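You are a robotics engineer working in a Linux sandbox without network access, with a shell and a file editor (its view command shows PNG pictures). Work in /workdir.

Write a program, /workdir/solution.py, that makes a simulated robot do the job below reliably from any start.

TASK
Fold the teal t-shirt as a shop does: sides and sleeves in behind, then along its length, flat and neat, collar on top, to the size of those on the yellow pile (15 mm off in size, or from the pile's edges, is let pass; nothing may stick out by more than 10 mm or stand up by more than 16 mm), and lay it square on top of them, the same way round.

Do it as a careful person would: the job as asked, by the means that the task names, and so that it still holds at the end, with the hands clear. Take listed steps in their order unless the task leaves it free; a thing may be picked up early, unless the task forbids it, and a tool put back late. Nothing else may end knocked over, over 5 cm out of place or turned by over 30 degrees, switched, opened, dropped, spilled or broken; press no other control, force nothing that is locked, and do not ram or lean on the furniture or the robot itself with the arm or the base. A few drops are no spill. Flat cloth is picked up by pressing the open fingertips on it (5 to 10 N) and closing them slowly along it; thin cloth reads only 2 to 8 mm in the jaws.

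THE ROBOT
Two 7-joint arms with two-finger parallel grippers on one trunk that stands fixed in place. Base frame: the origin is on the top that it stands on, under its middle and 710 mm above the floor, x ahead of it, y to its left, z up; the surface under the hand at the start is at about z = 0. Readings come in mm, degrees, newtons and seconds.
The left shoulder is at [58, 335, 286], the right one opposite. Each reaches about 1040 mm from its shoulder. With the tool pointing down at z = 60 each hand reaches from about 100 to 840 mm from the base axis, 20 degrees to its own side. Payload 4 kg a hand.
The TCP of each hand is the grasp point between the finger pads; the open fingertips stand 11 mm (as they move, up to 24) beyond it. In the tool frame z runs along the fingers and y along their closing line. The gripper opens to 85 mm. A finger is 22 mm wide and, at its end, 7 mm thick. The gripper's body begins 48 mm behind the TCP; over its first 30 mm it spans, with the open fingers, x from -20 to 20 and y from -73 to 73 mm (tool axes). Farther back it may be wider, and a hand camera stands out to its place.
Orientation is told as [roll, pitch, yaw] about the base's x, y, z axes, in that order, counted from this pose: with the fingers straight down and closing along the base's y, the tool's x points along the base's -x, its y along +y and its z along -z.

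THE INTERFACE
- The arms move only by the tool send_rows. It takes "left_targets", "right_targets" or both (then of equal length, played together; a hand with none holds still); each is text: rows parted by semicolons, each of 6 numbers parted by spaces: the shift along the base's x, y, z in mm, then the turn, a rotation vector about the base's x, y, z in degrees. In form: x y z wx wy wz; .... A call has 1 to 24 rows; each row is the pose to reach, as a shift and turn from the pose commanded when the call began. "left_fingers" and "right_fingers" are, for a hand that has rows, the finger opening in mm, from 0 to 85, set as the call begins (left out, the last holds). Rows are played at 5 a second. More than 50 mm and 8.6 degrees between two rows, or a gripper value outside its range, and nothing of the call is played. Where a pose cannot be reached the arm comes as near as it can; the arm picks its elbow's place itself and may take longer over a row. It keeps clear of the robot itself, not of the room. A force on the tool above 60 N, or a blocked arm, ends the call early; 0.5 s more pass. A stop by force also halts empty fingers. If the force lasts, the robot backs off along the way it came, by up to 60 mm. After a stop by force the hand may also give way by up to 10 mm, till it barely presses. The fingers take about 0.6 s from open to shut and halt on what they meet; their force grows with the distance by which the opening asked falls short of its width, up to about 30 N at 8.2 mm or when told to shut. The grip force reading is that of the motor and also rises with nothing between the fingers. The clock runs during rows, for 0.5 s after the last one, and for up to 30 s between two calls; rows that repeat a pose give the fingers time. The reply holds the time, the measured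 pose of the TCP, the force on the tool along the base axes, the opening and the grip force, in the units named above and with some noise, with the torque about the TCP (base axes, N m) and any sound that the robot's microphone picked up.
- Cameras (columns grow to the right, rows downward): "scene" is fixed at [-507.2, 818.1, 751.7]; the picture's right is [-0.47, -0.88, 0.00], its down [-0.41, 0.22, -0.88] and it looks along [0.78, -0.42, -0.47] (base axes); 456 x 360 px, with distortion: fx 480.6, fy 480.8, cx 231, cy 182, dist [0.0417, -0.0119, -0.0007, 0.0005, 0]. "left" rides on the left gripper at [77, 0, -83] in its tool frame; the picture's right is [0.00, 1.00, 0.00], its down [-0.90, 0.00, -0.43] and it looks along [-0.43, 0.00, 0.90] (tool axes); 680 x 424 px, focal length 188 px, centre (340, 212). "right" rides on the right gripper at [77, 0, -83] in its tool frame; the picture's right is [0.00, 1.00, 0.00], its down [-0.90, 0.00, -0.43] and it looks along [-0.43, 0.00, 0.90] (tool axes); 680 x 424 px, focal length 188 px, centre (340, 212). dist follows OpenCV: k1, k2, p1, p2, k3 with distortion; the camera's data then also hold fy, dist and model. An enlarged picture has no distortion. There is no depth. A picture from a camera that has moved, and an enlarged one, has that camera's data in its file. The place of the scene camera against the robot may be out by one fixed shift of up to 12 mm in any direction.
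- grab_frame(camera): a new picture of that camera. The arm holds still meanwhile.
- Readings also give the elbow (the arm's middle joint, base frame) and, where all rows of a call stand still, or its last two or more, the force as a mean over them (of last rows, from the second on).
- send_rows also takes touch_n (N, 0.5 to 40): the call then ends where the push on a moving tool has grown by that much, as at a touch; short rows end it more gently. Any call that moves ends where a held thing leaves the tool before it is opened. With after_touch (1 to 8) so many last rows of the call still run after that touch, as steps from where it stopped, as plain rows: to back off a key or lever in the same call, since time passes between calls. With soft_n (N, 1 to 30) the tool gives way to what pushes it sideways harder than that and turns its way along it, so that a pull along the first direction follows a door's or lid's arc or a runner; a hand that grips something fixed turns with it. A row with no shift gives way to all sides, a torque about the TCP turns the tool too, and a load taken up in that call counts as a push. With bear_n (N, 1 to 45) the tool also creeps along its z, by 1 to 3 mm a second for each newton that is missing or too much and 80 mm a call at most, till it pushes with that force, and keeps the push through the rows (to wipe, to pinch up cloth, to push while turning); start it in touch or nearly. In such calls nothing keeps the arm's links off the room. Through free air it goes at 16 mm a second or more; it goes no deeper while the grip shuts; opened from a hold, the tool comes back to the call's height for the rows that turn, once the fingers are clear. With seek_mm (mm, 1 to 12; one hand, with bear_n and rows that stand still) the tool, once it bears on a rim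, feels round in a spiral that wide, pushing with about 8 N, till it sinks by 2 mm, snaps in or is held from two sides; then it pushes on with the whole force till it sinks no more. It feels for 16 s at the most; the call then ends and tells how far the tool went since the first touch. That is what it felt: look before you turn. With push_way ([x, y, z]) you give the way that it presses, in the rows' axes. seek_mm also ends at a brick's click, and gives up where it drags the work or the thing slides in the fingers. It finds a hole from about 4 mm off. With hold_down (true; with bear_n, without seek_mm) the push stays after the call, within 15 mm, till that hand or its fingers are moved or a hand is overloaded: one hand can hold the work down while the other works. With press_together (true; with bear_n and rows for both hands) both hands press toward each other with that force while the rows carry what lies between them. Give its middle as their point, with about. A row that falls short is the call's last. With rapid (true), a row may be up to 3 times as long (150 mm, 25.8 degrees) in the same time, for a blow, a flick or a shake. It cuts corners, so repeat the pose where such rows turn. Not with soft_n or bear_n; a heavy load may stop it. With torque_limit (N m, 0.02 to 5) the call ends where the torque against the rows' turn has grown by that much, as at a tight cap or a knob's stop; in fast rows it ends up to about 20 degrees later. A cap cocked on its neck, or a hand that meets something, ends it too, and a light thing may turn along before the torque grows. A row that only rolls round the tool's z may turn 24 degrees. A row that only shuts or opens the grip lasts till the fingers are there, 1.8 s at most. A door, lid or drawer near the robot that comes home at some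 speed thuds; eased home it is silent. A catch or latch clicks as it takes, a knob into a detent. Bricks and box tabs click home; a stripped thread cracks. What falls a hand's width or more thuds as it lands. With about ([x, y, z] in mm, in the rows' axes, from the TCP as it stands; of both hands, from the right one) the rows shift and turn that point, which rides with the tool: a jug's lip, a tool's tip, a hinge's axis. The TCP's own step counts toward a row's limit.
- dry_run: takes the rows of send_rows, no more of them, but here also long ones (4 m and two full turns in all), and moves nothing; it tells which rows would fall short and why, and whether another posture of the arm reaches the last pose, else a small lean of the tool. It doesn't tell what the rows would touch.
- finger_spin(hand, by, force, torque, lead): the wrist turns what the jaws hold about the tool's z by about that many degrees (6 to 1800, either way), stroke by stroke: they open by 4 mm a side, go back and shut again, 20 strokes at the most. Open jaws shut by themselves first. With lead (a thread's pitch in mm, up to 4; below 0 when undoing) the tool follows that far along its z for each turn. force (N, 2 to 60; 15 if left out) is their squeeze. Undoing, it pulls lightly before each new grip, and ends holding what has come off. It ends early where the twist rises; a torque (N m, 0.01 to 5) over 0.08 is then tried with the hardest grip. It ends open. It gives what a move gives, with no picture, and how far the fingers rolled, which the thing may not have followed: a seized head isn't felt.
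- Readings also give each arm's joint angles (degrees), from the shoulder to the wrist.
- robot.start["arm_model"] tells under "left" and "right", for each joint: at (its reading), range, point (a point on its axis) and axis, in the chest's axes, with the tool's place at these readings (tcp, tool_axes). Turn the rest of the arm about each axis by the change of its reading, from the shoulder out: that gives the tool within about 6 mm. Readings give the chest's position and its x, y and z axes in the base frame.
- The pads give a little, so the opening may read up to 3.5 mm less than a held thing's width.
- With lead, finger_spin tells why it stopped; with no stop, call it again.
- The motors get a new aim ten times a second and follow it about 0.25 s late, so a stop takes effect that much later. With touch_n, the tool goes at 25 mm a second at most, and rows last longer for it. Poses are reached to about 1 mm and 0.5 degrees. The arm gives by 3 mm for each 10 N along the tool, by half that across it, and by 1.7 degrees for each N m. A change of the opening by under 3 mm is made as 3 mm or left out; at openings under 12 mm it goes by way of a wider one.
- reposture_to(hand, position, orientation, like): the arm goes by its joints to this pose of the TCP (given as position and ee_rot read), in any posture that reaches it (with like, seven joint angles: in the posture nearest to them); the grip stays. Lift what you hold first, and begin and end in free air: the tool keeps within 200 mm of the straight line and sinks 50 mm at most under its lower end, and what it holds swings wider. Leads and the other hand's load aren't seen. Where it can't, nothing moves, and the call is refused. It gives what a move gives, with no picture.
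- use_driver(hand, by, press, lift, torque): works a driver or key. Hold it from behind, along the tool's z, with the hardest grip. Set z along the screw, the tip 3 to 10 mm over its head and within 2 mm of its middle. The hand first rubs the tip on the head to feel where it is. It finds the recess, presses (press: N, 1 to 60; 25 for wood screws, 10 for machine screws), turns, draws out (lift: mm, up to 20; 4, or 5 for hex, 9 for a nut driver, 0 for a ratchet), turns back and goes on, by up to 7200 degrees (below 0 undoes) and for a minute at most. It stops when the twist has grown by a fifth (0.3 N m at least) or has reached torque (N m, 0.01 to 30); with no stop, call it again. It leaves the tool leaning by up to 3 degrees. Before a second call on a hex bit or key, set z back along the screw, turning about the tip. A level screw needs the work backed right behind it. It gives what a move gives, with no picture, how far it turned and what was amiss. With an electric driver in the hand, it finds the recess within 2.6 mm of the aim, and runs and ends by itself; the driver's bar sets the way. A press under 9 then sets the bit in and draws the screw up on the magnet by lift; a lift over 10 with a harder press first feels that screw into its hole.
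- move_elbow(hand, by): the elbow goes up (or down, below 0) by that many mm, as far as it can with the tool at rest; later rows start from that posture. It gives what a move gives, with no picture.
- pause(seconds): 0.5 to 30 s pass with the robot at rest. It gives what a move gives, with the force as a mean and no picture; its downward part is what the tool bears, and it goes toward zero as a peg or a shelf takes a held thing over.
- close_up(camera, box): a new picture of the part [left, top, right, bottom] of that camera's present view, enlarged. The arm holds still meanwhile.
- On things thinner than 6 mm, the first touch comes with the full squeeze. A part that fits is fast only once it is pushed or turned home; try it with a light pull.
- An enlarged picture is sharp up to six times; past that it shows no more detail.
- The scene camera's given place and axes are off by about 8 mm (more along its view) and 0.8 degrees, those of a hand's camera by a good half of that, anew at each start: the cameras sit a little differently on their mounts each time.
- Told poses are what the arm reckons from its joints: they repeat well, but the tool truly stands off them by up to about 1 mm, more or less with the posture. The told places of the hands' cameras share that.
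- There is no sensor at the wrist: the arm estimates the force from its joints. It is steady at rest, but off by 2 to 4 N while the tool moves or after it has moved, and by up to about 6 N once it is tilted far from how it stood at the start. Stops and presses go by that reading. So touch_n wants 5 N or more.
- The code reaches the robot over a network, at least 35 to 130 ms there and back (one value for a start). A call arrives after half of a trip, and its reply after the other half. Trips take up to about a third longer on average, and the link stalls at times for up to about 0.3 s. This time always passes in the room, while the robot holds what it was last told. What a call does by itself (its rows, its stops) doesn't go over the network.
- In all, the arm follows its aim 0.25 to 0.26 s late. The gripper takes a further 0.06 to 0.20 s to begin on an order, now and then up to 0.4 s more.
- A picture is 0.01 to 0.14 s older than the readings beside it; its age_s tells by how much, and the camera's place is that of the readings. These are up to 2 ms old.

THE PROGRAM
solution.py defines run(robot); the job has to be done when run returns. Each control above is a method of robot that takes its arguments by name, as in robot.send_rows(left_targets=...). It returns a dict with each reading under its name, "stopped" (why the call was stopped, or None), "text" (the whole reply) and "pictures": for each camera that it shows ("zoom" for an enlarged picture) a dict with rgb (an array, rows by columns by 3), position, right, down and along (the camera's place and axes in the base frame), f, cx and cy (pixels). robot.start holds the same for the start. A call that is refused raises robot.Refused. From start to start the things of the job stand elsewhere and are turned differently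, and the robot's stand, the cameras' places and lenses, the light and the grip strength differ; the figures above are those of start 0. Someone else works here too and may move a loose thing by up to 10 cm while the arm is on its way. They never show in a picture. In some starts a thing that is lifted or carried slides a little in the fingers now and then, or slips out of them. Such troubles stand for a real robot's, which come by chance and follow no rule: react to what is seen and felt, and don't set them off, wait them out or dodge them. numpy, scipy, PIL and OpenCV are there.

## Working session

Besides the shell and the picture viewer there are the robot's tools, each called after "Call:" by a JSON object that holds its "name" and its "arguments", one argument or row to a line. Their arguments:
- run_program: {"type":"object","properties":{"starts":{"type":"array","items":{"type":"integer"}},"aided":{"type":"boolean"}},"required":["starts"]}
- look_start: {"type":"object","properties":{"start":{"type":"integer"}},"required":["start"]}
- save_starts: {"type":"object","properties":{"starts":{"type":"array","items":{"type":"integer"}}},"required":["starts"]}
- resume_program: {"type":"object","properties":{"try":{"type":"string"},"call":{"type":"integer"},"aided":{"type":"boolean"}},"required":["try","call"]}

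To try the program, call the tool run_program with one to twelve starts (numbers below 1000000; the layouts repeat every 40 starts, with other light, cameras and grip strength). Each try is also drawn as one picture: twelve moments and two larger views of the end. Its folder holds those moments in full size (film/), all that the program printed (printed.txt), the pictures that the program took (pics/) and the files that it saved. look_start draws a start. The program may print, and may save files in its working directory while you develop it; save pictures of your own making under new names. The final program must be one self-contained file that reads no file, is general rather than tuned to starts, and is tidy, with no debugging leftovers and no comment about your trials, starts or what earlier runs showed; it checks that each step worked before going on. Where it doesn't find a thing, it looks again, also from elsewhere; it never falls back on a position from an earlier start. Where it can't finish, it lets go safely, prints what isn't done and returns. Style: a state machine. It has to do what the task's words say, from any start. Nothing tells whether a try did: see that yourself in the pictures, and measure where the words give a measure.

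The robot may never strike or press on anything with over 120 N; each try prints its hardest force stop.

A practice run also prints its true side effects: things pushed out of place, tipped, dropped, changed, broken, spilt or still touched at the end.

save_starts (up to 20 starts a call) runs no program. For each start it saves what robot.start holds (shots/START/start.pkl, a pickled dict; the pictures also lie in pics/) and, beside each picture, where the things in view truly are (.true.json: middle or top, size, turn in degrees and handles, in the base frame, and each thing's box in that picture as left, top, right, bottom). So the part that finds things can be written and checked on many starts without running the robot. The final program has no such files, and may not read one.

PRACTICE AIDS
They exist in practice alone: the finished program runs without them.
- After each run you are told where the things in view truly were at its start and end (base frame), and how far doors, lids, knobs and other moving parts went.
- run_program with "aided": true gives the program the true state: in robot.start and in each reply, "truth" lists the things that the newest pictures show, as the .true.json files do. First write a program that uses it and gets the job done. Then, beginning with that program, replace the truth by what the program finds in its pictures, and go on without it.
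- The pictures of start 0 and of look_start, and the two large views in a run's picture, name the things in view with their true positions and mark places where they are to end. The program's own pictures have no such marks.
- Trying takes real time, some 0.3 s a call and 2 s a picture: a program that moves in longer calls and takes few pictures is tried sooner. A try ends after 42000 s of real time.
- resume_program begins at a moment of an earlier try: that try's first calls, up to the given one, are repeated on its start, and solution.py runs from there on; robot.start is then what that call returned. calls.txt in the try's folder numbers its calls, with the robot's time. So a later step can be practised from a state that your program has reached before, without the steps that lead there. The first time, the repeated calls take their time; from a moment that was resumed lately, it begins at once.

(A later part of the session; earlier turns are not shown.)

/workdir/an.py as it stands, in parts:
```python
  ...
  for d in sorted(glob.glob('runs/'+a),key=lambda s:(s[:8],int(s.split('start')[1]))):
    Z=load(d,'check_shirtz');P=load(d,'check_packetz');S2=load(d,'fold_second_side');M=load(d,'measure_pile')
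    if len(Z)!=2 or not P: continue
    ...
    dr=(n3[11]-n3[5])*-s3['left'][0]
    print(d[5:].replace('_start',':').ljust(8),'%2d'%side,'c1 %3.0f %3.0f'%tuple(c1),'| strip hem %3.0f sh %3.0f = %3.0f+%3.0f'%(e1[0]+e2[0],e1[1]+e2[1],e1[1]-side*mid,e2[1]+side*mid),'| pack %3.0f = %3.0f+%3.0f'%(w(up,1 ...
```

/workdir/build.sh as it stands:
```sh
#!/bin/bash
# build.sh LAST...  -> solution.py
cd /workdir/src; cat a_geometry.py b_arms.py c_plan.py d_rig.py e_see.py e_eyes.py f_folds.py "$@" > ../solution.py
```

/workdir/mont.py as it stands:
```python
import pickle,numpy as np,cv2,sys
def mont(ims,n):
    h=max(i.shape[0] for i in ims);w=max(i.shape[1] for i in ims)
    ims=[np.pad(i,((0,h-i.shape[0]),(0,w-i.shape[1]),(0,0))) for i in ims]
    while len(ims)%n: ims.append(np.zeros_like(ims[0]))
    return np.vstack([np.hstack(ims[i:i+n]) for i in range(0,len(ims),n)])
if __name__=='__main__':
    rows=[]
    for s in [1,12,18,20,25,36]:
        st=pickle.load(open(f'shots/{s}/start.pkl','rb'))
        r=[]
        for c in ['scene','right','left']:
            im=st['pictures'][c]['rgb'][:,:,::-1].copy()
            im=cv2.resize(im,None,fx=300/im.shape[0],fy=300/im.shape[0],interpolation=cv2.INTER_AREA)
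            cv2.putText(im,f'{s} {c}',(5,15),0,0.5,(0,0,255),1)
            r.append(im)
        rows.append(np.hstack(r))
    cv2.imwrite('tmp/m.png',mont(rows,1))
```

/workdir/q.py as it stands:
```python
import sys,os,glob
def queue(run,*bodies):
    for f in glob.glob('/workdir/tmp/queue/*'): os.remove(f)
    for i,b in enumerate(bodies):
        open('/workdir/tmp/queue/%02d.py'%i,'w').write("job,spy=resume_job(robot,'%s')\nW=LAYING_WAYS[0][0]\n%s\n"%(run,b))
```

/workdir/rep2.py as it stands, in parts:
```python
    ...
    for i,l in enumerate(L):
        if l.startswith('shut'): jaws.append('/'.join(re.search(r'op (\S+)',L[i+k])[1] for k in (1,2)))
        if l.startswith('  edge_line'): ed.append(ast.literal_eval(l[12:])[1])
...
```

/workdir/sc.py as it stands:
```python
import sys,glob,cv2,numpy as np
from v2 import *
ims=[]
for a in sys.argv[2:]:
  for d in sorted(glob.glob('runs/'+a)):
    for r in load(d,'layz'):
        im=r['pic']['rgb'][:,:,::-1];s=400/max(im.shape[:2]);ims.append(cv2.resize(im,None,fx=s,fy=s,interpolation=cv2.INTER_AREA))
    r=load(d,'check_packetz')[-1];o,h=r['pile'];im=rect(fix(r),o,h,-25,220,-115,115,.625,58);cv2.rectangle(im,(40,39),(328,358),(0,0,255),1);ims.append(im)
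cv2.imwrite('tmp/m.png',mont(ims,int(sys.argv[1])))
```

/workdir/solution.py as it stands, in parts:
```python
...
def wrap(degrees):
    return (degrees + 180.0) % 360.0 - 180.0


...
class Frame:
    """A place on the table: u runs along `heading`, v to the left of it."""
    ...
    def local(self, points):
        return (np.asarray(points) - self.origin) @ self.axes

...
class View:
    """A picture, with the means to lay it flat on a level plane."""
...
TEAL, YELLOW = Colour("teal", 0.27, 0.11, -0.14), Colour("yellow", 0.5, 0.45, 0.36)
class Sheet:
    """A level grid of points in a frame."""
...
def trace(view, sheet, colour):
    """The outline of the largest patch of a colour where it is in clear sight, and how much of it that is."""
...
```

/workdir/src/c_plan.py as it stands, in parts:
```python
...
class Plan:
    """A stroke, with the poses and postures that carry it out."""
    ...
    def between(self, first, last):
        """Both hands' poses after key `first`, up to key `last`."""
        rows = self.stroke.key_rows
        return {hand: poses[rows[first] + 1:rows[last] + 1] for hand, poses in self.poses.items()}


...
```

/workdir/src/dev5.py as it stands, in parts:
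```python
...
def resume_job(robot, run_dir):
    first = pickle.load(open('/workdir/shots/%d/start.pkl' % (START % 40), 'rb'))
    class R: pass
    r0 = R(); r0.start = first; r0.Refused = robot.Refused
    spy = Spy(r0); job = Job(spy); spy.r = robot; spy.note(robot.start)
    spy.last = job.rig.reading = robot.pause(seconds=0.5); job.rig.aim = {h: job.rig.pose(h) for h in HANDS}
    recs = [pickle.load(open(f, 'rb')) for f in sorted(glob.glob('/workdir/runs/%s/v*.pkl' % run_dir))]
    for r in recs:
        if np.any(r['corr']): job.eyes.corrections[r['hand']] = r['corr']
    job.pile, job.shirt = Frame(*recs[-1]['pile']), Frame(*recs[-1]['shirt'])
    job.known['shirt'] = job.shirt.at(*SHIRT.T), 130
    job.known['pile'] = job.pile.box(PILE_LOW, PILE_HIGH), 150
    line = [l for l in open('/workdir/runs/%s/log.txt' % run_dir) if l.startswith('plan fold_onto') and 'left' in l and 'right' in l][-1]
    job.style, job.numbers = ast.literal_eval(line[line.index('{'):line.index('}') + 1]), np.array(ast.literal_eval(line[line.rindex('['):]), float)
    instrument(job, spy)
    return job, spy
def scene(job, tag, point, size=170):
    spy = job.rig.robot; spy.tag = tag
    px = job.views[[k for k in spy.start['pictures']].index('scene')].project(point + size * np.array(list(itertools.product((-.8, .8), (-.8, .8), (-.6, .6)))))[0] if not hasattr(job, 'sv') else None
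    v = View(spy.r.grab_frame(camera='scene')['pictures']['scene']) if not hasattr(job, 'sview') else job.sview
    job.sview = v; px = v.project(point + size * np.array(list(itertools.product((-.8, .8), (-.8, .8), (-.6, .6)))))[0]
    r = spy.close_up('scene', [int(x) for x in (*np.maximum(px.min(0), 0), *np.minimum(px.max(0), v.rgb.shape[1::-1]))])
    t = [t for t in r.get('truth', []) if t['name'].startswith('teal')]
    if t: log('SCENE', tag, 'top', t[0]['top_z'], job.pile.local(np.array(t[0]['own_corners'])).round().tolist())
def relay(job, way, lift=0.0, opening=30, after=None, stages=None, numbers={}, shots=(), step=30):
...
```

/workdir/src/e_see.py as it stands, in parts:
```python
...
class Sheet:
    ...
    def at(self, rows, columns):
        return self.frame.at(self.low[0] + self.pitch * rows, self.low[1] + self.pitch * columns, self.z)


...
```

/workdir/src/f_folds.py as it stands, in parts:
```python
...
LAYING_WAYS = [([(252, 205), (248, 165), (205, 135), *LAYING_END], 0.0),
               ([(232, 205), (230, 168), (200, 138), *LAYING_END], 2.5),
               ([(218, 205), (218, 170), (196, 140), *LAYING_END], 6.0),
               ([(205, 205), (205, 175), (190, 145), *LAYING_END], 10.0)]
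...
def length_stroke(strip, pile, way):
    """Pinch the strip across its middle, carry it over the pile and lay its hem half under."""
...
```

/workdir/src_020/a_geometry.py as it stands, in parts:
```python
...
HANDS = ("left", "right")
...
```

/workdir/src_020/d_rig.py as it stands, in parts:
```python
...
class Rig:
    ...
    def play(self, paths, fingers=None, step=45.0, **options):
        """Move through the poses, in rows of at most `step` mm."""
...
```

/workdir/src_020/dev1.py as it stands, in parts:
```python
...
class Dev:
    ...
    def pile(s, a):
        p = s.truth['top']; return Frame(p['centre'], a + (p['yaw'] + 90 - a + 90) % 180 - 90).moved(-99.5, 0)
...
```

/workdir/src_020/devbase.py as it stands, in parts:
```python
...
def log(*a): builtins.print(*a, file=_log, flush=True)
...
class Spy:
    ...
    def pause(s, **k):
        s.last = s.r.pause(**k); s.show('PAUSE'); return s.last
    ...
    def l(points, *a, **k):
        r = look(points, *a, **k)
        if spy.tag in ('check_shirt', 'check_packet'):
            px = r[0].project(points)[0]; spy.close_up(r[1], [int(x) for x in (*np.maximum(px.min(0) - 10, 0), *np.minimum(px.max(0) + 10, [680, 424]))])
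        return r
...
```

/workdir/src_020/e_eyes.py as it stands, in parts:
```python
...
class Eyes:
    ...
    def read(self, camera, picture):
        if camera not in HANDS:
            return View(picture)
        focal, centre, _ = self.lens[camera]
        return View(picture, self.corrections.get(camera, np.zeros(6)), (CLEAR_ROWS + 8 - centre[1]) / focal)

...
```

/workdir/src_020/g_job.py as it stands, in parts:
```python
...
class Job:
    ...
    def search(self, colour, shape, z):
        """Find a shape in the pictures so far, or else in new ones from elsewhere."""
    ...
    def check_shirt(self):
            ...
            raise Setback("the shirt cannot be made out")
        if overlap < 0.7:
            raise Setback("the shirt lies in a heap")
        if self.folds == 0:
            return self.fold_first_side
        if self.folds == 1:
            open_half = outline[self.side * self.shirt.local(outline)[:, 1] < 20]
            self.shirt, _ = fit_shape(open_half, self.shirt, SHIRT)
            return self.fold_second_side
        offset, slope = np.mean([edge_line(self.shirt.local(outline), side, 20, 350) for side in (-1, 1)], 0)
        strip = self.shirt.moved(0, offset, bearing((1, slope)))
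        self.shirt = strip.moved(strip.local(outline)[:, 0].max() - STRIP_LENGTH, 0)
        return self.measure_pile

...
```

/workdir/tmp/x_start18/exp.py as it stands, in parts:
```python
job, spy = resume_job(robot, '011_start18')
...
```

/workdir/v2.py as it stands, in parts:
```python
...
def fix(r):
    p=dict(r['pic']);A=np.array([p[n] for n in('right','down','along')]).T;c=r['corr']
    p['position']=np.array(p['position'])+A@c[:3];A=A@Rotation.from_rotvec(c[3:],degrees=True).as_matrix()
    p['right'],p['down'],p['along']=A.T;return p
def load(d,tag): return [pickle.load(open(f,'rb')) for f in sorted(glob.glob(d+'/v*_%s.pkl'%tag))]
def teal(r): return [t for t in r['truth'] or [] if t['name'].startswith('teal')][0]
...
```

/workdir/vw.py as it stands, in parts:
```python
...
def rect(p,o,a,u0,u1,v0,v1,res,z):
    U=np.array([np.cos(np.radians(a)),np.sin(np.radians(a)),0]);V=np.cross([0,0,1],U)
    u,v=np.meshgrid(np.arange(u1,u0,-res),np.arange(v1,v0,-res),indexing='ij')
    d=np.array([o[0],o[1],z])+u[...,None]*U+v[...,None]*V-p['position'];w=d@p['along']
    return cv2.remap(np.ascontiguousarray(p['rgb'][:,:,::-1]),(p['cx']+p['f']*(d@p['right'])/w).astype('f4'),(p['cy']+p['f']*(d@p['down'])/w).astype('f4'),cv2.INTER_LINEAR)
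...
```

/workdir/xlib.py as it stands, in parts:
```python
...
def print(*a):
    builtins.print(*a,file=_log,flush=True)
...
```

View /workdir/tmp/m.png

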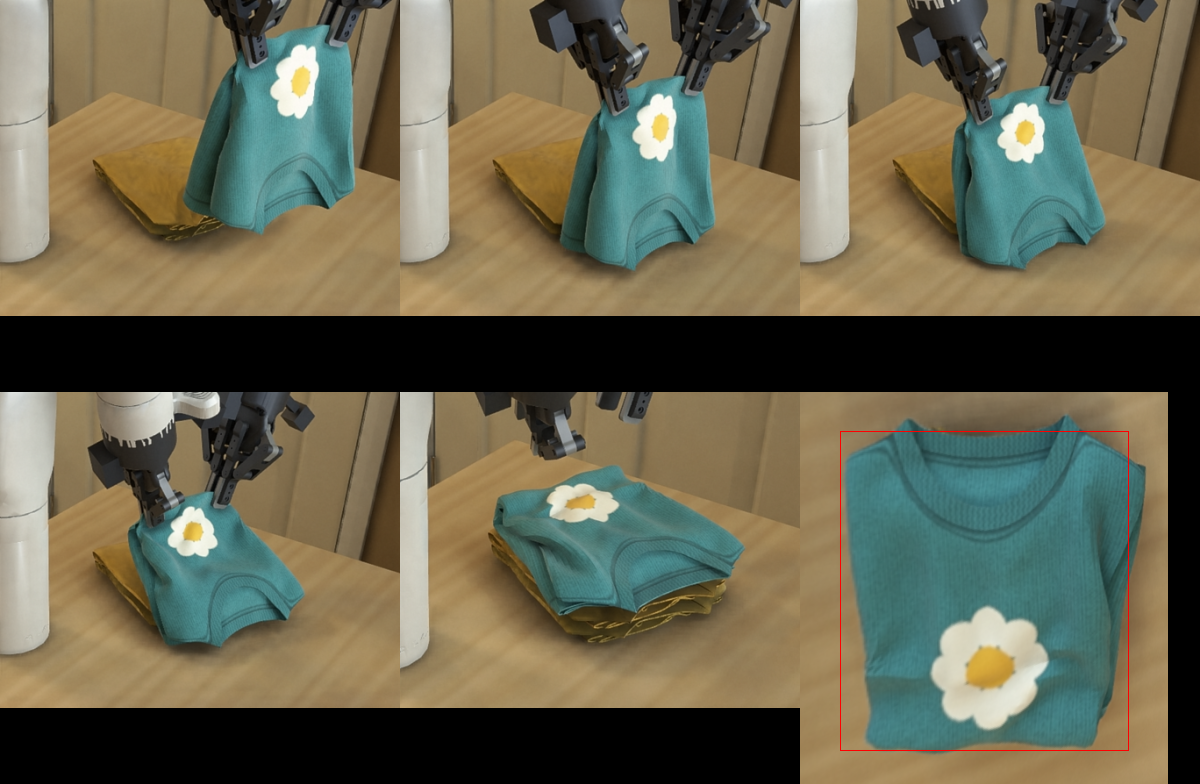

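```bash
cd /workdir; python - <<'E' 2>&1 | tail -40
import glob,ast,re
from v2 import *
for d in sorted(glob.glob('runs/01[056]*')):
    try:
        L=open(d+'/log.txt').read().split('\n');P=load(d,'check_packetz') or load(d,'endz');Z=load(d,'check_shirtz')
        r=P[-1];o,h=r['pile'];V=np.array([-np.sin(np.radians(h)),np.cos(np.radians(h)),0]);t=teal(r);c=(np.array(t['own_corners'])-o)@V
        s=teal(Z[-1]);w=np.array(s['neck'])-s['centre'];w[2]=0;w/=np.linalg.norm(w);c0=(np.array(s['own_corners'])-s['centre'])@np.cross([0,0,1],w)
        p=[l for l in L if l.startswith('plan fold_onto') and "'left'" in l and "'right'" in l][-1];x=ast.literal_eval(p[p.rindex('['):])
        j=['/'.join(re.search(r'op (\S+)',L[i+k])[1] for k in (1,2)) for i,l in enumerate(L) if l.startswith('shut')]
        print(d[5:].replace('_start',':').ljust(8),'strip %4.0f %4.0f %4.0f %4.0f'%tuple(c0),'| end %4.0f %4.0f %4.0f %4.0f'%tuple(c),'| gap %3.0f -> %3.0f'%(c0[0]-c0[1],c[0]-c[1]),'p',x[1],x[7],'r',x[5],x[11],j[-1],t['top_z'])
    except Exception as e: pass
E
```

```text
015:12   strip   47  -44   46  -49 | end   78  -55  -21  -34 | gap  91 -> 132 p -11 12 r -3 0 8.0/8.0 75.0
015:13   strip   44  -33   54  -54 | end   76  -50   32  -45 | gap  78 -> 126 p -14 26 r 5 -31 6.7/7.2 79.0
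015:15   strip   42  -44   53  -31 | end   81  -51  -14  -28 | gap  86 -> 133 p -1 23 r -2 10 8.0/7.6 80.0
015:23   strip   46  -49   55  -50 | end  101 -109   -0  -36 | gap  95 -> 210 p -4 20 r 2 -27 6.8/5.6 83.0
015:24   strip   40  -46   44  -27 | end   87  -58   19  -36 | gap  86 -> 146 p -2 26 r 0 2 6.8/7.2 77.0
015:26   strip   44  -29   54  -57 | end  104  -54   19  -32 | gap  73 -> 158 p -9 29 r 2 -43 7.2/7.5 80.0
015:29   strip   43  -31   52  -49 | end   54  -82   -4  -24 | gap  74 -> 137 p 11 -12 r -3 -5 7.9/7.6 79.0
015:36   strip   40  -42   55  -51 | end   57  -38    4  -30 | gap  82 ->  95 p -31 25 r -25 -54 8.1/6.5 80.0
015:4    strip   43  -34   55  -24 | end   59  -54   14  -18 | gap  77 -> 113 p -2 36 r 7 -32 7.6/8.1 79.0
015:7    strip   42  -42   43  -53 | end   93  -51    8  -30 | gap  84 -> 144 p 0 44 r 2 -4 8.4/6.8 78.0
015:8    strip   69  -45   54  -54 | end   89  -72   32  -17 | gap 114 -> 161 p -12 11 r -22 2 7.1/6.8 78.0
016:107  strip   22   -8   56  -54 | end   73  -40   29  -44 | gap  30 -> 113 p -4 27 r 2 -2 6.7/8.3 76.0
016:11   strip   14  -18   67  -56 | end   56  -23   46  -44 | gap  32 ->  79 p -11 14 r -5 0 8.0/6.4 74.0
016:112  strip   15  -13   50  -58 | end   50   -8   23  -52 | gap  28 ->  57 p -17 12 r 2 -1 6.7/8.4 80.0
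016:141  strip    7   -4   53  -34 | end   53    0   41  -43 | gap  11 ->  53 p -29 4 r -11 -11 7.2/6.0 86.0
016:154  strip    9   -4   60  -32 | end   46  -17   45  -35 | gap  13 ->  63 p -18 15 r -15 1 4.4/6.8 78.0
016:157  strip    6   -9   64  -17 | end   43  -29   45  -29 | gap  15 ->  71 p -19 15 r 0 -1 7.2/6.8 79.0
016:28   strip   26   -5   53  -56 | end   38  -33   -2  -52 | gap  31 ->  71 p 11 -14 r -1 -7 6.8/7.6 78.0
016:50   strip   14    5   56  -53 | end   18  -21   30  -44 | gap   9 ->  39 p -12 15 r -8 -3 7.3/7.7 71.0
016:54   strip    1  -20   45  -43 | end   30  -19   21  -28 | gap  21 ->  49 p -5 23 r 0 -5 7.0/6.1 80.0
016:65   strip   11   -3   64  -56 | end   35  -15   31  -35 | gap  14 ->  50 p 15 -12 r -2 -12 8.8/7.6 79.0
016:81   strip   12   98  -45  -56 | end  -52   11  -77  -58 | gap -86 -> -63 p -17 12 r 0 -16 6.0/3.2 95.0
016:9    strip   21   -7   56  -49 | end   35  -14    5  -47 | gap  29 ->  48 p -4 20 r 0 -9 7.2/7.7 80.0
```

```bash
cd /workdir; cat >> src/dev5.py <<'E'
def hang(job, tries):
    job.rig.holding = set(HANDS); job.folds = 2; base = job.numbers.copy()
    for dp, ds, dr in tries:
        n = base.copy(); n[2] -= dp; n[8] += dp; n[4] = n[10] = dr
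        stroke = length_stroke(job.shirt, job.pile, LAYING_WAYS[0][0]); stroke.span += ds
        plan = Plan(job.planner, stroke, job.style, n, job.room); log('WAY', dp, ds, dr)
        job.rig.play({h: p[-1:] for h, p in plan.between(3, 4).items()}, step=10); job.rig.robot.pause(seconds=0.5)
        scene(job, 'lay', job.pile.at(250, 0, 150), 150)
E
python - <<'E'
from q import *
queue('021_start78',"hang(job,[(0,0,0),(10,0,0),(20,0,0),(0,0,0),(0,7,0),(10,7,0),(0,-10,0),(-10,0,0)])")
E
./build.sh g_job.py devbase.py dev5.py
```

```text
(no output)
```

Call:
{"name": "resume_program", "arguments": {
  "try": "021_start78",
  "call": 59,
  "aided": true
}}

```text
start 78: the program ran to its end; ended at 200 s after 26 calls; force stops 0; side effects: curl tee is still touched; picture: runs/025_start78/film.png
truly, at the start (base frame, mm): teal t-shirt middle [360.0, 199.0, 2.0], its own corners (two of the hem, then the upper outer ends) [[134.0, 315.0, 2.0], [181.0, 18.0, 2.0], [495.0, -13.0, 3.0], [424.0, 442.0, 3.0]], the middle of its top edge [538.0, 227.0, 2.0], 100% lying open; yellow shampoo bar box middle [330.0, -143.0, 15.0], turned -93.0 degrees; green curl butter jar middle [240.0, -150.0, 21.0], turned -97.0 degrees; folded yellow t-shirt middle [168.0, 534.0, 30.0], turned -114.0 degrees; purple scalp oil box middle [410.0, -210.0, 17.0], turned -88.0 degrees; folded yellow t-shirt middle [160.0, 540.0, 10.0], turned -116.0 degrees; silver edge balm tin middle [310.0, -235.0, 14.0], turned -81.0 degrees
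truly, at the end (base frame, mm): teal t-shirt middle [309.0, 469.0, 172.0], its own corners (two of the hem, then the upper outer ends) [[318.0, 521.0, 70.0], [280.0, 430.0, 71.0], [309.0, 501.0, 112.0], [312.0, 438.0, 123.0]], the middle of its top edge [337.0, 464.0, 82.0], 11% lying open; folded yellow t-shirt middle [168.0, 534.0, 30.0], turned -114.0 degrees; folded yellow t-shirt middle [160.0, 540.0, 10.0], turned -116.0 degrees
```

```bash
cd /workdir; grep -h "WAY\|SCENE\|packet \[" runs/025*/log.txt | cut -c1-200; sed -i 's/^    r=load(d,.check_packetz.)\[-1\];/    if not load(d,"check_packetz"): continue\n&/' sc.py; python sc.py 4 '025*' 2>&1 | tail -3
```

```text
WAY 0 0 0
SCENE lay top 271.0 [[234.0, 43.0, 71.0], [242.0, -49.0, 71.0], [241.0, 30.0, 118.0], [269.0, -40.0, 136.0]]
WAY 10 0 0
SCENE lay top 274.0 [[222.0, 26.0, 75.0], [253.0, -32.0, 75.0], [234.0, 24.0, 121.0], [277.0, -35.0, 139.0]]
WAY 20 0 0
SCENE lay top 278.0 [[213.0, 17.0, 82.0], [254.0, -17.0, 78.0], [227.0, 20.0, 126.0], [285.0, -26.0, 142.0]]
WAY 0 0 0
SCENE lay top 272.0 [[239.0, 42.0, 71.0], [242.0, -52.0, 71.0], [242.0, 27.0, 114.0], [268.0, -37.0, 132.0]]
WAY 0 7 0
SCENE lay top 270.0 [[238.0, 43.0, 70.0], [242.0, -52.0, 70.0], [242.0, 27.0, 114.0], [268.0, -35.0, 131.0]]
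WAY 10 7 0
SCENE lay top 274.0 [[231.0, 32.0, 74.0], [252.0, -37.0, 74.0], [236.0, 23.0, 118.0], [275.0, -30.0, 135.0]]
WAY 0 -10 0
SCENE lay top 270.0 [[237.0, 43.0, 70.0], [241.0, -49.0, 72.0], [239.0, 26.0, 112.0], [271.0, -31.0, 125.0]]
WAY -10 0 0
SCENE lay top 269.0 [[240.0, 50.0, 70.0], [242.0, -48.0, 71.0], [240.0, 28.0, 112.0], [268.0, -28.0, 123.0]]
```

View /workdir/tmp/m.png

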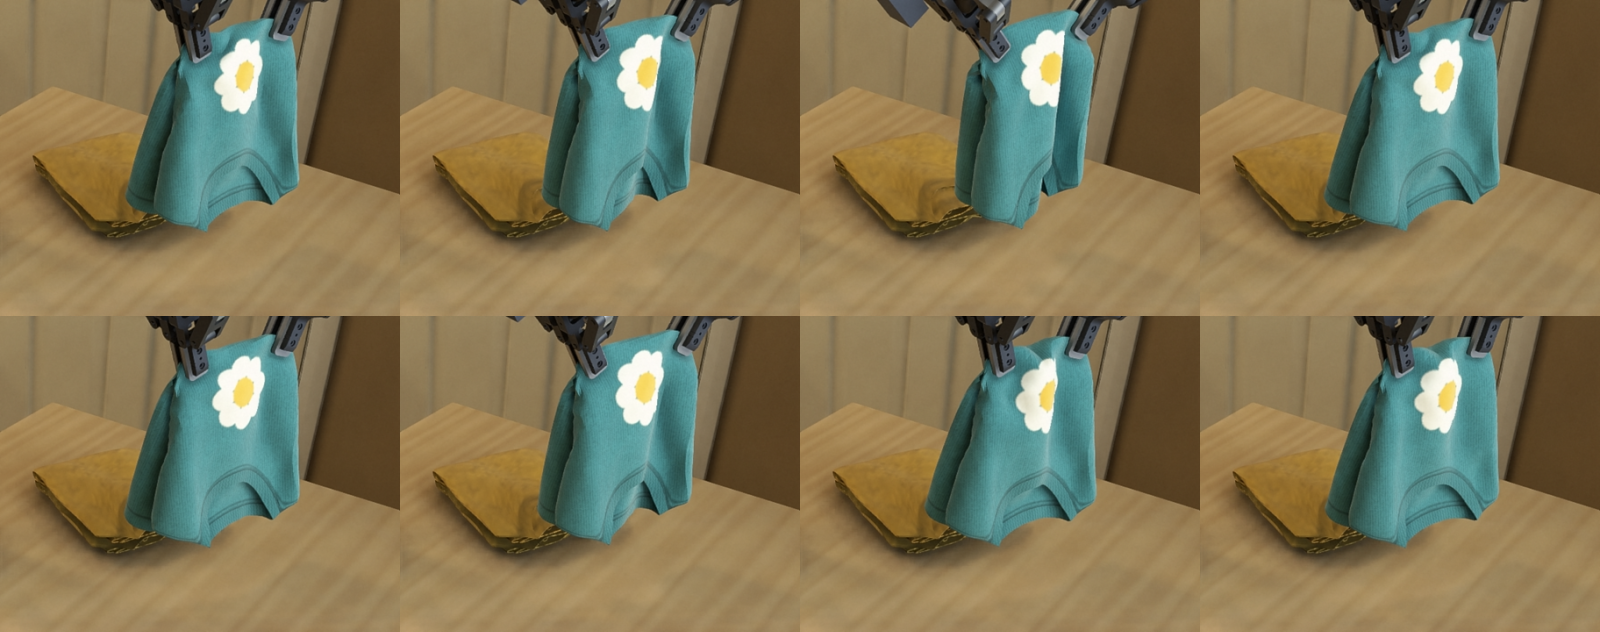

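```bash
cd /workdir; ./build.sh g_job.py; cat > an2.py <<'E'
import sys,glob,re,ast,pickle
from v2 import load
exec(open('solution.py').read())
def view(r): return View(r['pic'],r['corr'])
for a in sys.argv[1:]:
  for d in sorted(glob.glob('runs/'+a),key=lambda s:(s[:8],int(s.split('start')[1]))):
    Z=load(d,'check_shirtz');P=load(d,'check_packetz');M=load(d,'measure_pile')
    if len(Z)<2 or not P: continue
    L=open(d+'/log.txt').read().split('\n');f2=Frame(*M[0]['shirt'])
    o,_=trace(view(Z[-1]),Sheet(f2,(-30,-150),(430,150),9,1),TEAL);p=f2.local(o)[:,:2]
    def w(p,lo,hi): q=p[(p[:,0]>lo)&(p[:,0]<hi)];return q[:,1].max(),q[:,1].min()
    S=[np.subtract(*w(p,*r)) for r in ((5,40),(180,220),(330,375))]
    pf=Frame(*P[0]['pile']);o,_=trace(view(P[0]),Sheet(pf,(-40,-150),(240,150),56,1),TEAL);q=pf.local(o)[:,:2]
    up,lo=w(q,110,200),w(q,10,45)
    i=[i for i,l in enumerate(L) if l.startswith('plan fold_onto') and "'left'" in l and "'right'" in l and not any(m.startswith('shut') for m in L[i:i+1])]
    j=max(k for k,l in enumerate(L) if l=='STATE fold_onto_pile');c=[L[k] for k in i if k>j];c=[l for l in c[:4] if float(l.split()[3])<.5][:1] or [min(c[:4],key=lambda l:float(l.split()[5]))]
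    x=ast.literal_eval(c[0][c[0].rindex('['):]);way=[L[k] for k in i if k>j].index(c[0])
    jaws=['/'.join(re.search(r'op (\S+)',L[k+m])[1] for m in (1,2)) for k,l in enumerate(L) if l.startswith('shut')][-1]
    print(d[5:].replace('_start',':').ljust(8),'strip %3.0f %3.0f %3.0f'%tuple(S),'| low %3.0f up %3.0f flare %2.0f'%(lo[0]-lo[1],up[0]-up[1],up[0]-up[1]-S[2]),'cen %3.0f %3.0f'%(sum(lo)/2,sum(up)/2),'u %3.0f %3.0f'%(q[:,0].min(),q[:,0].max()),
          '| w%d p %3d %3d dp %3d %3d r1 %3d %3d r2 %3d %3d r3 %3d %3d'%(way,x[1],x[7],x[2],x[8],x[3],x[9],x[4],x[10],x[5],x[11]),'turn %3.0f'%wrap(pf.heading-f2.heading),jaws)
E
python an2.py '020*' '021*' 2>&1 | sort -k11 -n | tail -26
```

```text
020:17   strip 165 163 168 | low 163 up 190 flare 22 cen  -0  -1 u   2 201 | w0 p   1  42 dp   1  10 r1  -2  -2 r2   7  50 r3  -2   6 turn  -2 7.3/6.8
020:2    strip 148 157 162 | low 162 up 189 flare 27 cen  -5  -4 u  -4 195 | w0 p -13  29 dp   0   3 r1  -2   5 r2   1  15 r3   1 -19 turn  -3 6.8/6.5
020:35   strip 174 173 177 | low 175 up 200 flare 23 cen   2   2 u  -8 193 | w0 p -17  25 dp   0   0 r1   1  -1 r2  -1  -7 r3   3 -32 turn -33 6.4/6.7
020:46   strip 156 165 172 | low 163 up 207 flare 35 cen   1   8 u  -1 200 | w0 p  -2  24 dp   0   5 r1   0  -1 r2   1  39 r3  -5   5 turn  14 6.4/7.3
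020:49   strip 154 163   1 | low 162 up 181 flare 180 cen  -5  -4 u  -3 195 | w0 p  -5  21 dp   0   4 r1   1  -2 r2   0  12 r3   2  -9 turn -21 7.2/7.2
020:60   strip 161 164 168 | low 165 up 200 flare 32 cen   2  -2 u  -1 196 | w3 p  31 -10 dp   4   0 r1 -10   7 r2  43  22 r3 -23  -6 turn   1 7.9/7.7
020:61   strip 162 164 170 | low 168 up 199 flare 29 cen   3  11 u  -1 201 | w0 p -25   0 dp   2   8 r1  -9   0 r2   9  22 r3 -14  -1 turn  10 6.5/6.8
020:63   strip 153 159 165 | low 168 up 202 flare 37 cen  -4  -6 u  -4 195 | w3 p -20  22 dp  -3  -5 r1  10  -3 r2  14   3 r3  -3 -45 turn  -6 6.8/6.5
020:73   strip 153 161 170 | low 170 up 201 flare 31 cen  -3  -6 u  -2 199 | w0 p  -5  20 dp   0   6 r1   1   0 r2  -1  37 r3  -5   3 turn  20 7.0/7.0
020:76   strip 167 168 167 | low 168 up 187 flare 20 cen  -6 -16 u -14 195 | w0 p -15  34 dp   0  -6 r1  30 -12 r2  -9  26 r3   2 -54 turn  16 7.1/6.5
020:87   strip 154 158 158 | low 159 up 184 flare 26 cen   2   0 u   2 198 | w0 p -11  48 dp   0  10 r1  -6   1 r2  -1  47 r3   0   0 turn  -3 7.2/7.2
020:94   strip 152 160 166 | low 166 up 194 flare 28 cen   4   7 u  -3 194 | w0 p  -1  25 dp   0   4 r1  -2   2 r2   3  19 r3   0  -4 turn  -3 7.2/8.1
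021:100  strip 153 152 147 | low 152 up 183 flare 36 cen  -3  -3 u   4 200 | w3 p  -4  21 dp  -1  -1 r1  16 -11 r2  17  49 r3   0 -22 turn   1 6.7/6.4
021:101  strip 152 151 147 | low 154 up 183 flare 36 cen   2   7 u   1 205 | w0 p -24   1 dp   1   4 r1  -7 -16 r2   8  21 r3 -13   0 turn  12 6.4/5.9
021:103  strip 152 153 154 | low 156 up 196 flare 42 cen  -1  -8 u  -2 204 | w1 p -19  24 dp  -5  -5 r1  18  -3 r2  18  19 r3   5 -46 turn  -6 5.9/8.4
021:113  strip 151 152 157 | low 156 up 185 flare 28 cen  -1  -6 u  -2 197 | w1 p  -4  39 dp   1  11 r1   9  -5 r2   1  55 r3   1   5 turn  22 6.8/6.5
021:115  strip 147 151 147 | low 152 up 169 flare 22 cen  -1   0 u  -7 197 | w0 p -17  25 dp   0   1 r1  -1   2 r2   3  -3 r3   2 -30 turn -33 6.9/6.9
021:116  strip 157 156 158 | low 159 up 184 flare 26 cen  -2   0 u  -2 198 | w1 p -18  25 dp  -1   3 r1  21   1 r2   6  17 r3   6 -43 turn  16 7.1/6.8
021:45   strip 156 158 151 | low 158 up 177 flare 26 cen   1  -0 u  -2 202 | w0 p  -5  20 dp   1   2 r1   0  -2 r2   0   5 r3   0 -25 turn -21 8.8/7.6
021:56   strip 151 156 150 | low 155 up 176 flare 26 cen  -3   2 u  -0 198 | w0 p   0  37 dp   1   9 r1  -4  -1 r2  -2  17 r3   1 -21 turn  -7 7.6/7.2
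021:59   strip 148 147 143 | low 148 up 165 flare 22 cen   0   0 u  -0 198 | w0 p -16  10 dp   0   1 r1  -2  15 r2   7  -2 r3  -7   1 turn   6 7.2/7.2
021:78   strip 148 146 141 | low 155 up 196 flare 55 cen  -3  -5 u  -3 201 | w0 p -18  25 dp   0  -4 r1  -1  -8 r2   6 -13 r3   1 -38 turn -34 6.9/6.9
021:86   strip 146 147 145 | low 147 up 170 flare 25 cen   3   2 u  -3 201 | w0 p  -5  22 dp   0   4 r1   3  -3 r2   0  41 r3  -3   5 turn  14 7.7/6.1
021:89   strip 145 146 142 | low 149 up 169 flare 27 cen   0   3 u  -3 198 | w0 p  -5  20 dp   0   4 r1  -3  -3 r2  -3  10 r3   3  -9 turn -20 8.5/6.5
```

```bash
cd /workdir; sed -n 50,66p runs/021_start103/calls.txt | tr '\n' ';'; echo; grep -n "STATE fold_onto" -A60 runs/021_start103/log.txt | grep -v "^.*new_place" | cut -c1-175 | tail -42
```

```text
50 157.0 s grab_frame;51 157.1 s grab_frame;52 158.0 s send_rows;53 159.2 s send_rows;54 164.8 s send_rows;55 165.8 s send_rows;56 168.8 s send_rows;57 171.9 s send_rows;58 172.0 s grab_frame;59 172.1 s grab_frame;60 174.3 s send_rows;61 176.3 s send_rows;62 178.4 s send_rows;63 179.2 s send_rows;64 180.2 s send_rows;65 184.3 s reposture_to;66 186.3 s reposture_to;
157-     right [328.0, -49.2, 35.8] [-0.1, 23.5, -37.0] F [1.4, -0.7, -0.5] op 52.4 J [32.0, 41.6, 3.9, 111.7, -36.3, 43.2, 144.5]
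158-rows t=159.2 real 1620 
159-     left [240.5, 17.1, 26.1] [-0.1, -18.9, -37.0] F [1.1, 0.3, 11.2] op 52.9 J [88.2, 36.8, 27.4, 140.1, 32.5, -12.2, 116.2]
160-     right [328.1, -49.3, 26.2] [0.1, 23.4, -36.9] F [-0.7, -0.1, 11.6] op 53.2 J [31.3, 42.8, 3.1, 112.0, -36.8, 41.5, 145.5]
161-shut t=164.8 real 1831 
162-     left [240.3, 15.6, 29.4] [-0.1, -19.1, -36.8] F [0.5, -0.7, 9.2] op 5.9 J [88.5, 36.1, 27.4, 139.9, 32.5, -11.3, 115.9]
163-     right [329.9, -48.6, 29.5] [0.2, 23.6, -36.7] F [2.0, 0.7, 11.2] op 8.4 J [31.2, 42.5, 3.0, 111.5, -36.3, 42.2, 145.1]
164-rows t=165.8 real 1873 
165-     left [243.3, 22.0, 55.3] [1.8, -18.8, -37.5] F [0.7, -0.6, -0.8] op 5.9 J [87.8, 30.1, 25.2, 138.9, 34.3, -2.7, 115.4]
166-     right [332.7, -44.1, 54.8] [-0.2, 23.5, -36.9] F [1.5, 0.1, -2.6] op 7.3 J [32.3, 39.7, 4.0, 109.9, -33.9, 46.2, 141.3]
167-rows t=168.8 real 1980 
168-     left [166.6, 49.7, 271.3] [19.3, -18.8, -44.6] F [0.2, -1.0, -1.4] op 5.9 J [96.9, 2.3, 0.8, 117.9, 28.7, 67.1, 112.2]
169-     right [261.0, -11.5, 271.9] [1.4, 22.3, -37.3] F [1.2, -0.3, -0.7] op 7.3 J [43.9, 12.9, 5.4, 103.2, -24.7, 70.0, 113.6]
170-rows t=171.9 real 2096 
171-     left [-35.2, 277.4, 271.1] [19.6, -22.9, -50.7] F [1.9, -1.7, -0.4] op 5.9 J [129.1, -1.8, -41.6, 123.3, 7.6, 86.7, 53.9]
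172-     right [44.7, 201.0, 270.4] [20.0, 17.5, -36.5] F [2.5, -1.5, -2.5] op 4.9 J [85.3, 16.0, -7.1, 101.1, 2.2, 36.7, 47.2]
174-rows t=174.3 real 2209 
175-     left [-109.4, 198.1, 148.6] [11.1, -23.9, -47.1] F [1.0, -0.2, 0.0] op 5.9 J [134.1, 23.0, -38.5, 126.6, 29.4, 63.2, 31.5]
176-     right [-13.7, 136.8, 148.2] [-22.0, 17.2, -49.5] F [1.1, 2.4, 0.2] op 4.9 J [69.7, 37.3, -18.6, 94.9, -19.7, 55.6, 60.9]
177-rows t=176.3 real 2326 
178-     left [-174.3, 127.5, 77.5] [5.7, -24.2, -45.1] F [3.1, 0.4, 2.6] op 5.9 J [137.8, 36.9, -28.9, 119.5, 43.8, 55.6, 25.2]
179-     right [-72.3, 74.7, 71.8] [-47.0, 13.1, -56.4] F [2.8, 6.3, 6.4] op 4.9 J [66.9, 54.8, -21.7, 95.7, -27.8, 60.2, 65.7]
180-rows t=178.4 real 2442 
181-     left [-173.9, 127.8, 78.4] [5.9, -24.2, -45.1] F [0.5, -1.4, 0.0] op 30.0 J [137.7, 36.9, -29.1, 119.4, 43.6, 55.8, 25.5]
182-     right [-72.8, 74.2, 73.9] [-47.2, 13.2, -56.4] F [-0.8, 1.5, 2.0] op 30.0 J [66.8, 54.7, -21.9, 95.7, -27.8, 60.5, 65.6]
183-rows t=179.2 real 2474 
184-     left [-182.4, 132.3, 107.7] [5.2, -24.2, -44.9] F [-0.8, -1.7, -2.4] op 30.0 J [137.1, 33.4, -31.4, 117.3, 40.2, 60.0, 28.1]
185-     right [-58.1, 78.6, 93.4] [-47.2, 12.7, -56.1] F [-0.4, 2.2, -0.9] op 29.7 J [65.9, 52.9, -21.5, 93.7, -26.7, 64.6, 64.1]
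186-rows t=180.2 real 2496 
187-     left [-175.1, 126.9, 156.4] [5.2, -24.1, -44.9] F [0.9, -0.4, -1.9] op 30.0 J [133.1, 27.1, -34.5, 115.2, 35.7, 66.0, 35.1]
188-     right [-74.5, 71.7, 149.4] [-47.0, 12.6, -56.0] F [1.2, 2.3, -2.4] op 29.7 J [66.3, 46.2, -23.4, 94.7, -27.7, 68.1, 59.7]
189-  shirt ([163.2, -174.8], 53.1) pile ([-144.9, 75.7], 47.3)
190-STATE check_packet
191-  route n 5 trouble 4.1
192-post t=184.3 real 2506 
193-     left [-175.5, 126.6, 156.5] [5.3, -24.2, -44.9] F [0.7, -0.5, -1.2] op 30.0 J [133.2, 27.2, -34.4, 115.0, 35.7, 66.2, 35.1]
194-     right [183.3, -80.5, 378.4] [-16.1, 7.8, -85.3] F [1.7, 1.0, -1.9] op 29.7 J [49.6, -1.4, 4.1, 97.5, -16.1, 91.3, 51.0]
195-post t=186.3 real 2511 
196-     left [-18.8, 139.0, 253.3] [-3.2, -40.4, -40.6] F [0.9, -0.3, 0.4] op 30.0 J [129.3, 0.9, -38.0, 133.1, 35.6, 73.9, 35.7]
197-     right [183.1, -80.1, 378.2] [-16.1, 7.7, -85.2] F [1.6, 1.0, -1.7] op 29.7 J [49.6, -1.3, 4.1, 97.5, -16.1, 91.3, 50.9]
198-post t=192.3 real 2526 
199-     left [273.0, 367.0, 290.5] [-25.7, -36.1, 117.2] F [0.7, -1.2, -2.8] op 30.0 J [30.5, -1.0, -14.2, 128.3, 35.5, 81.4, 12.0]
```

```bash
cd /workdir; cat > jw.py <<'E'
import sys,glob,re
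for a in sys.argv[1:]:
  for d in sorted(glob.glob('runs/'+a),key=lambda s:(s[:8],int(s.split('start')[1]))):
    L=open(d+'/log.txt').read().split('\n');out=[]
    for i in [i for i,l in enumerate(L) if l.startswith('shut')][-1:]:
        s=[[],[]]
        for k in range(i,len(L)):
            if L[k].startswith(('shut','rows')):
                o=[float(re.search(r'op (\S+)',L[k+m])[1]) for m in (1,2)]
                if o[0]>15: break
                for m in (0,1):
                    if not s[m] or abs(s[m][-1][1]-o[m])>.25: s[m].append((len(s[m]) and (k-i)//3,o[m]))
        out.append(' | '.join(' '.join('%s%.1f'%('@%d:'%a if a else '',b) for a,b in x) for x in s))
    pk=[l[l.index('['):] for l in L if 'packet [' in l][:1]
    print(d[5:].replace('_start',':').ljust(8),*out,*pk)
E
python jw.py '020*' '021*' 2>&1 | tail -25
```

```text
020:2    6.8 | 6.5 @1:5.9 @3:5.6 @5:5.2 [1, 7, 0, 1]
020:17   7.3 | 6.8 @1:6.5 @3:5.9 [-5, 6, 5, 4]
020:35   6.4 | 6.7 @1:6.4 [5, 7, -4, 12]
020:46   6.4 @1:5.9 @5:6.4 | 7.3 @1:6.4 @4:5.9 @5:6.4 [-2, 6, 4, 22]
020:49   7.2 @1:6.8 | 7.2 @1:6.8 @3:6.4 @5:6.8 [0, 4, -1, -4]
020:60   7.9 @3:7.3 @5:7.7 | 7.7 @1:6.8 @3:6.4 @4:5.9 @5:6.4 [-2, 12, 0, 9]
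020:61   6.5 | 6.8 @3:6.5 @6:6.8 [-2, -2, 4, 21]
020:63   6.8 @1:6.5 | 6.5 @1:5.2 @3:4.8 @4:4.3 [1, 16, -2, 6]
020:73   7.0 | 7.0 @1:6.2 @4:5.9 @5:6.2 [-1, 16, 2, 5]
020:76   7.1 @1:6.8 @2:6.5 @5:6.8 | 6.5 @2:6.0 @5:5.3 [11, 19, -1, -12]
020:87   7.2 | 7.2 @1:6.8 @3:6.5 [-5, 2, 2, 2]
020:94   7.2 @1:6.4 @5:6.8 | 8.1 @1:6.8 @5:7.2 [1, 0, -2, 15]
021:45   8.8 @1:8.0 @5:8.4 | 7.6 @1:6.8 [0, -2, 6, -1]
021:56   7.6 @1:7.2 @5:7.6 | 7.2 @3:6.8 [-4, -4, 3, 0]
021:59   7.2 @5:7.6 | 7.2 @1:6.8 @5:7.2 [-2, -8, 2, -7]
021:78   6.9 @3:6.3 @5:6.9 | 6.9 @1:6.3 [1, 12, 4, 3]
021:86   7.7 @1:7.2 | 6.1 @3:5.6 [0, -8, 5, -3]
021:89   8.5 @1:7.2 @5:7.9 | 6.5 @1:5.9 [1, -9, 2, -2]
021:100  6.7 @1:6.4 | 6.4 @1:6.1 @3:4.8 @5:4.5 [-8, 3, 4, -1]
021:101  6.4 | 5.9 @4:5.6 [-3, -6, 8, 9]
021:103  5.9 | 8.4 @1:7.3 @3:4.9 [0, 16, 7, 0]
021:113  6.8 @1:6.5 @5:6.8 | 6.5 @1:5.1 [-2, 8, 1, -3]
021:115  6.9 @1:6.4 @5:6.9 | 6.9 @4:6.4 @5:6.9 [6, -6, 0, -4]
021:116  7.1 @1:6.8 | 6.8 @1:5.9 @4:5.3 [0, 1, 2, 2]
```

View /workdir/runs/021_start103/film.png

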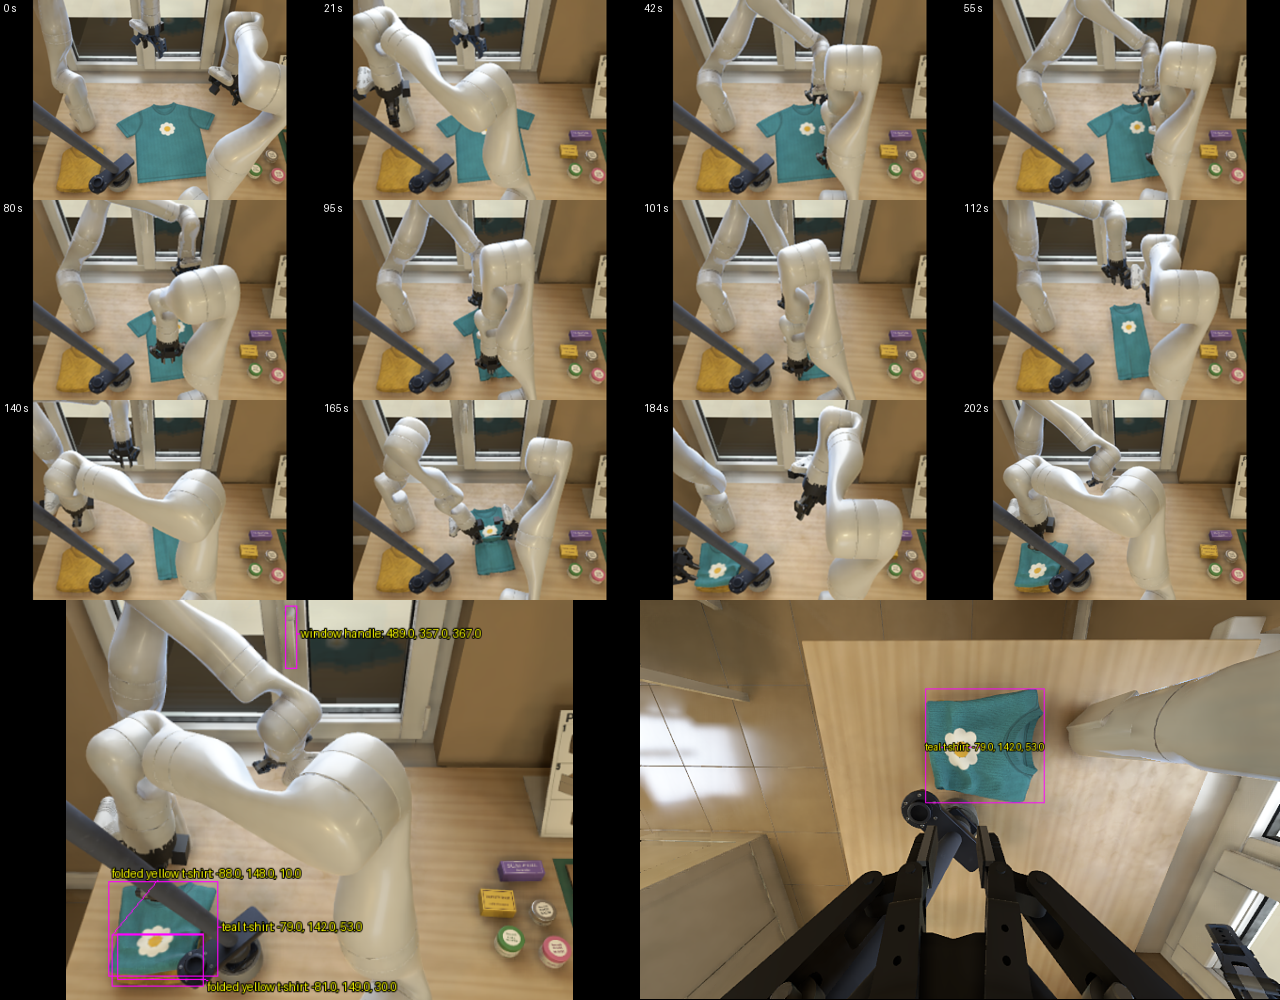

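```bash
cd /workdir; cat > st.py <<'E'
import sys,glob,cv2,numpy as np
from v2 import *
ims=[]
for a in sys.argv[2:]:
  for d in sorted(glob.glob('runs/'+a),key=lambda s:(s[:8],int(s.split('start')[1]))):
    Z=load(d,'check_shirtz');S=load(d,'measure_pile');F=load(d,'fold_second_side')
    for r,(o,h),box in ((Z[0],F[0]['shirt'],(-20,410,-100,130)),(Z[-1],S[-1]['shirt'],(-20,410,-100,100))):
        im=rect(fix(r),o,h,*box,1.0,8).astype('f4');m=np.median(im[150:400,60:140].reshape(-1,3),0);im=np.clip((im/m-1)*330+128,0,255).mean(2).astype('u1');im=cv2.cvtColor(im,cv2.COLOR_GRAY2BGR)
        cv2.putText(im,d.split('start')[1],(5,15),0,.5,(0,0,255),1);ims.append(im)
cv2.imwrite('tmp/m.png',mont(ims,int(sys.argv[1])))
E
python st.py 6 021_start78 020_start49 021_start113 021_start59 021_start103 021_start115 2>&1 | tail -3
```

```text
(no output)
```

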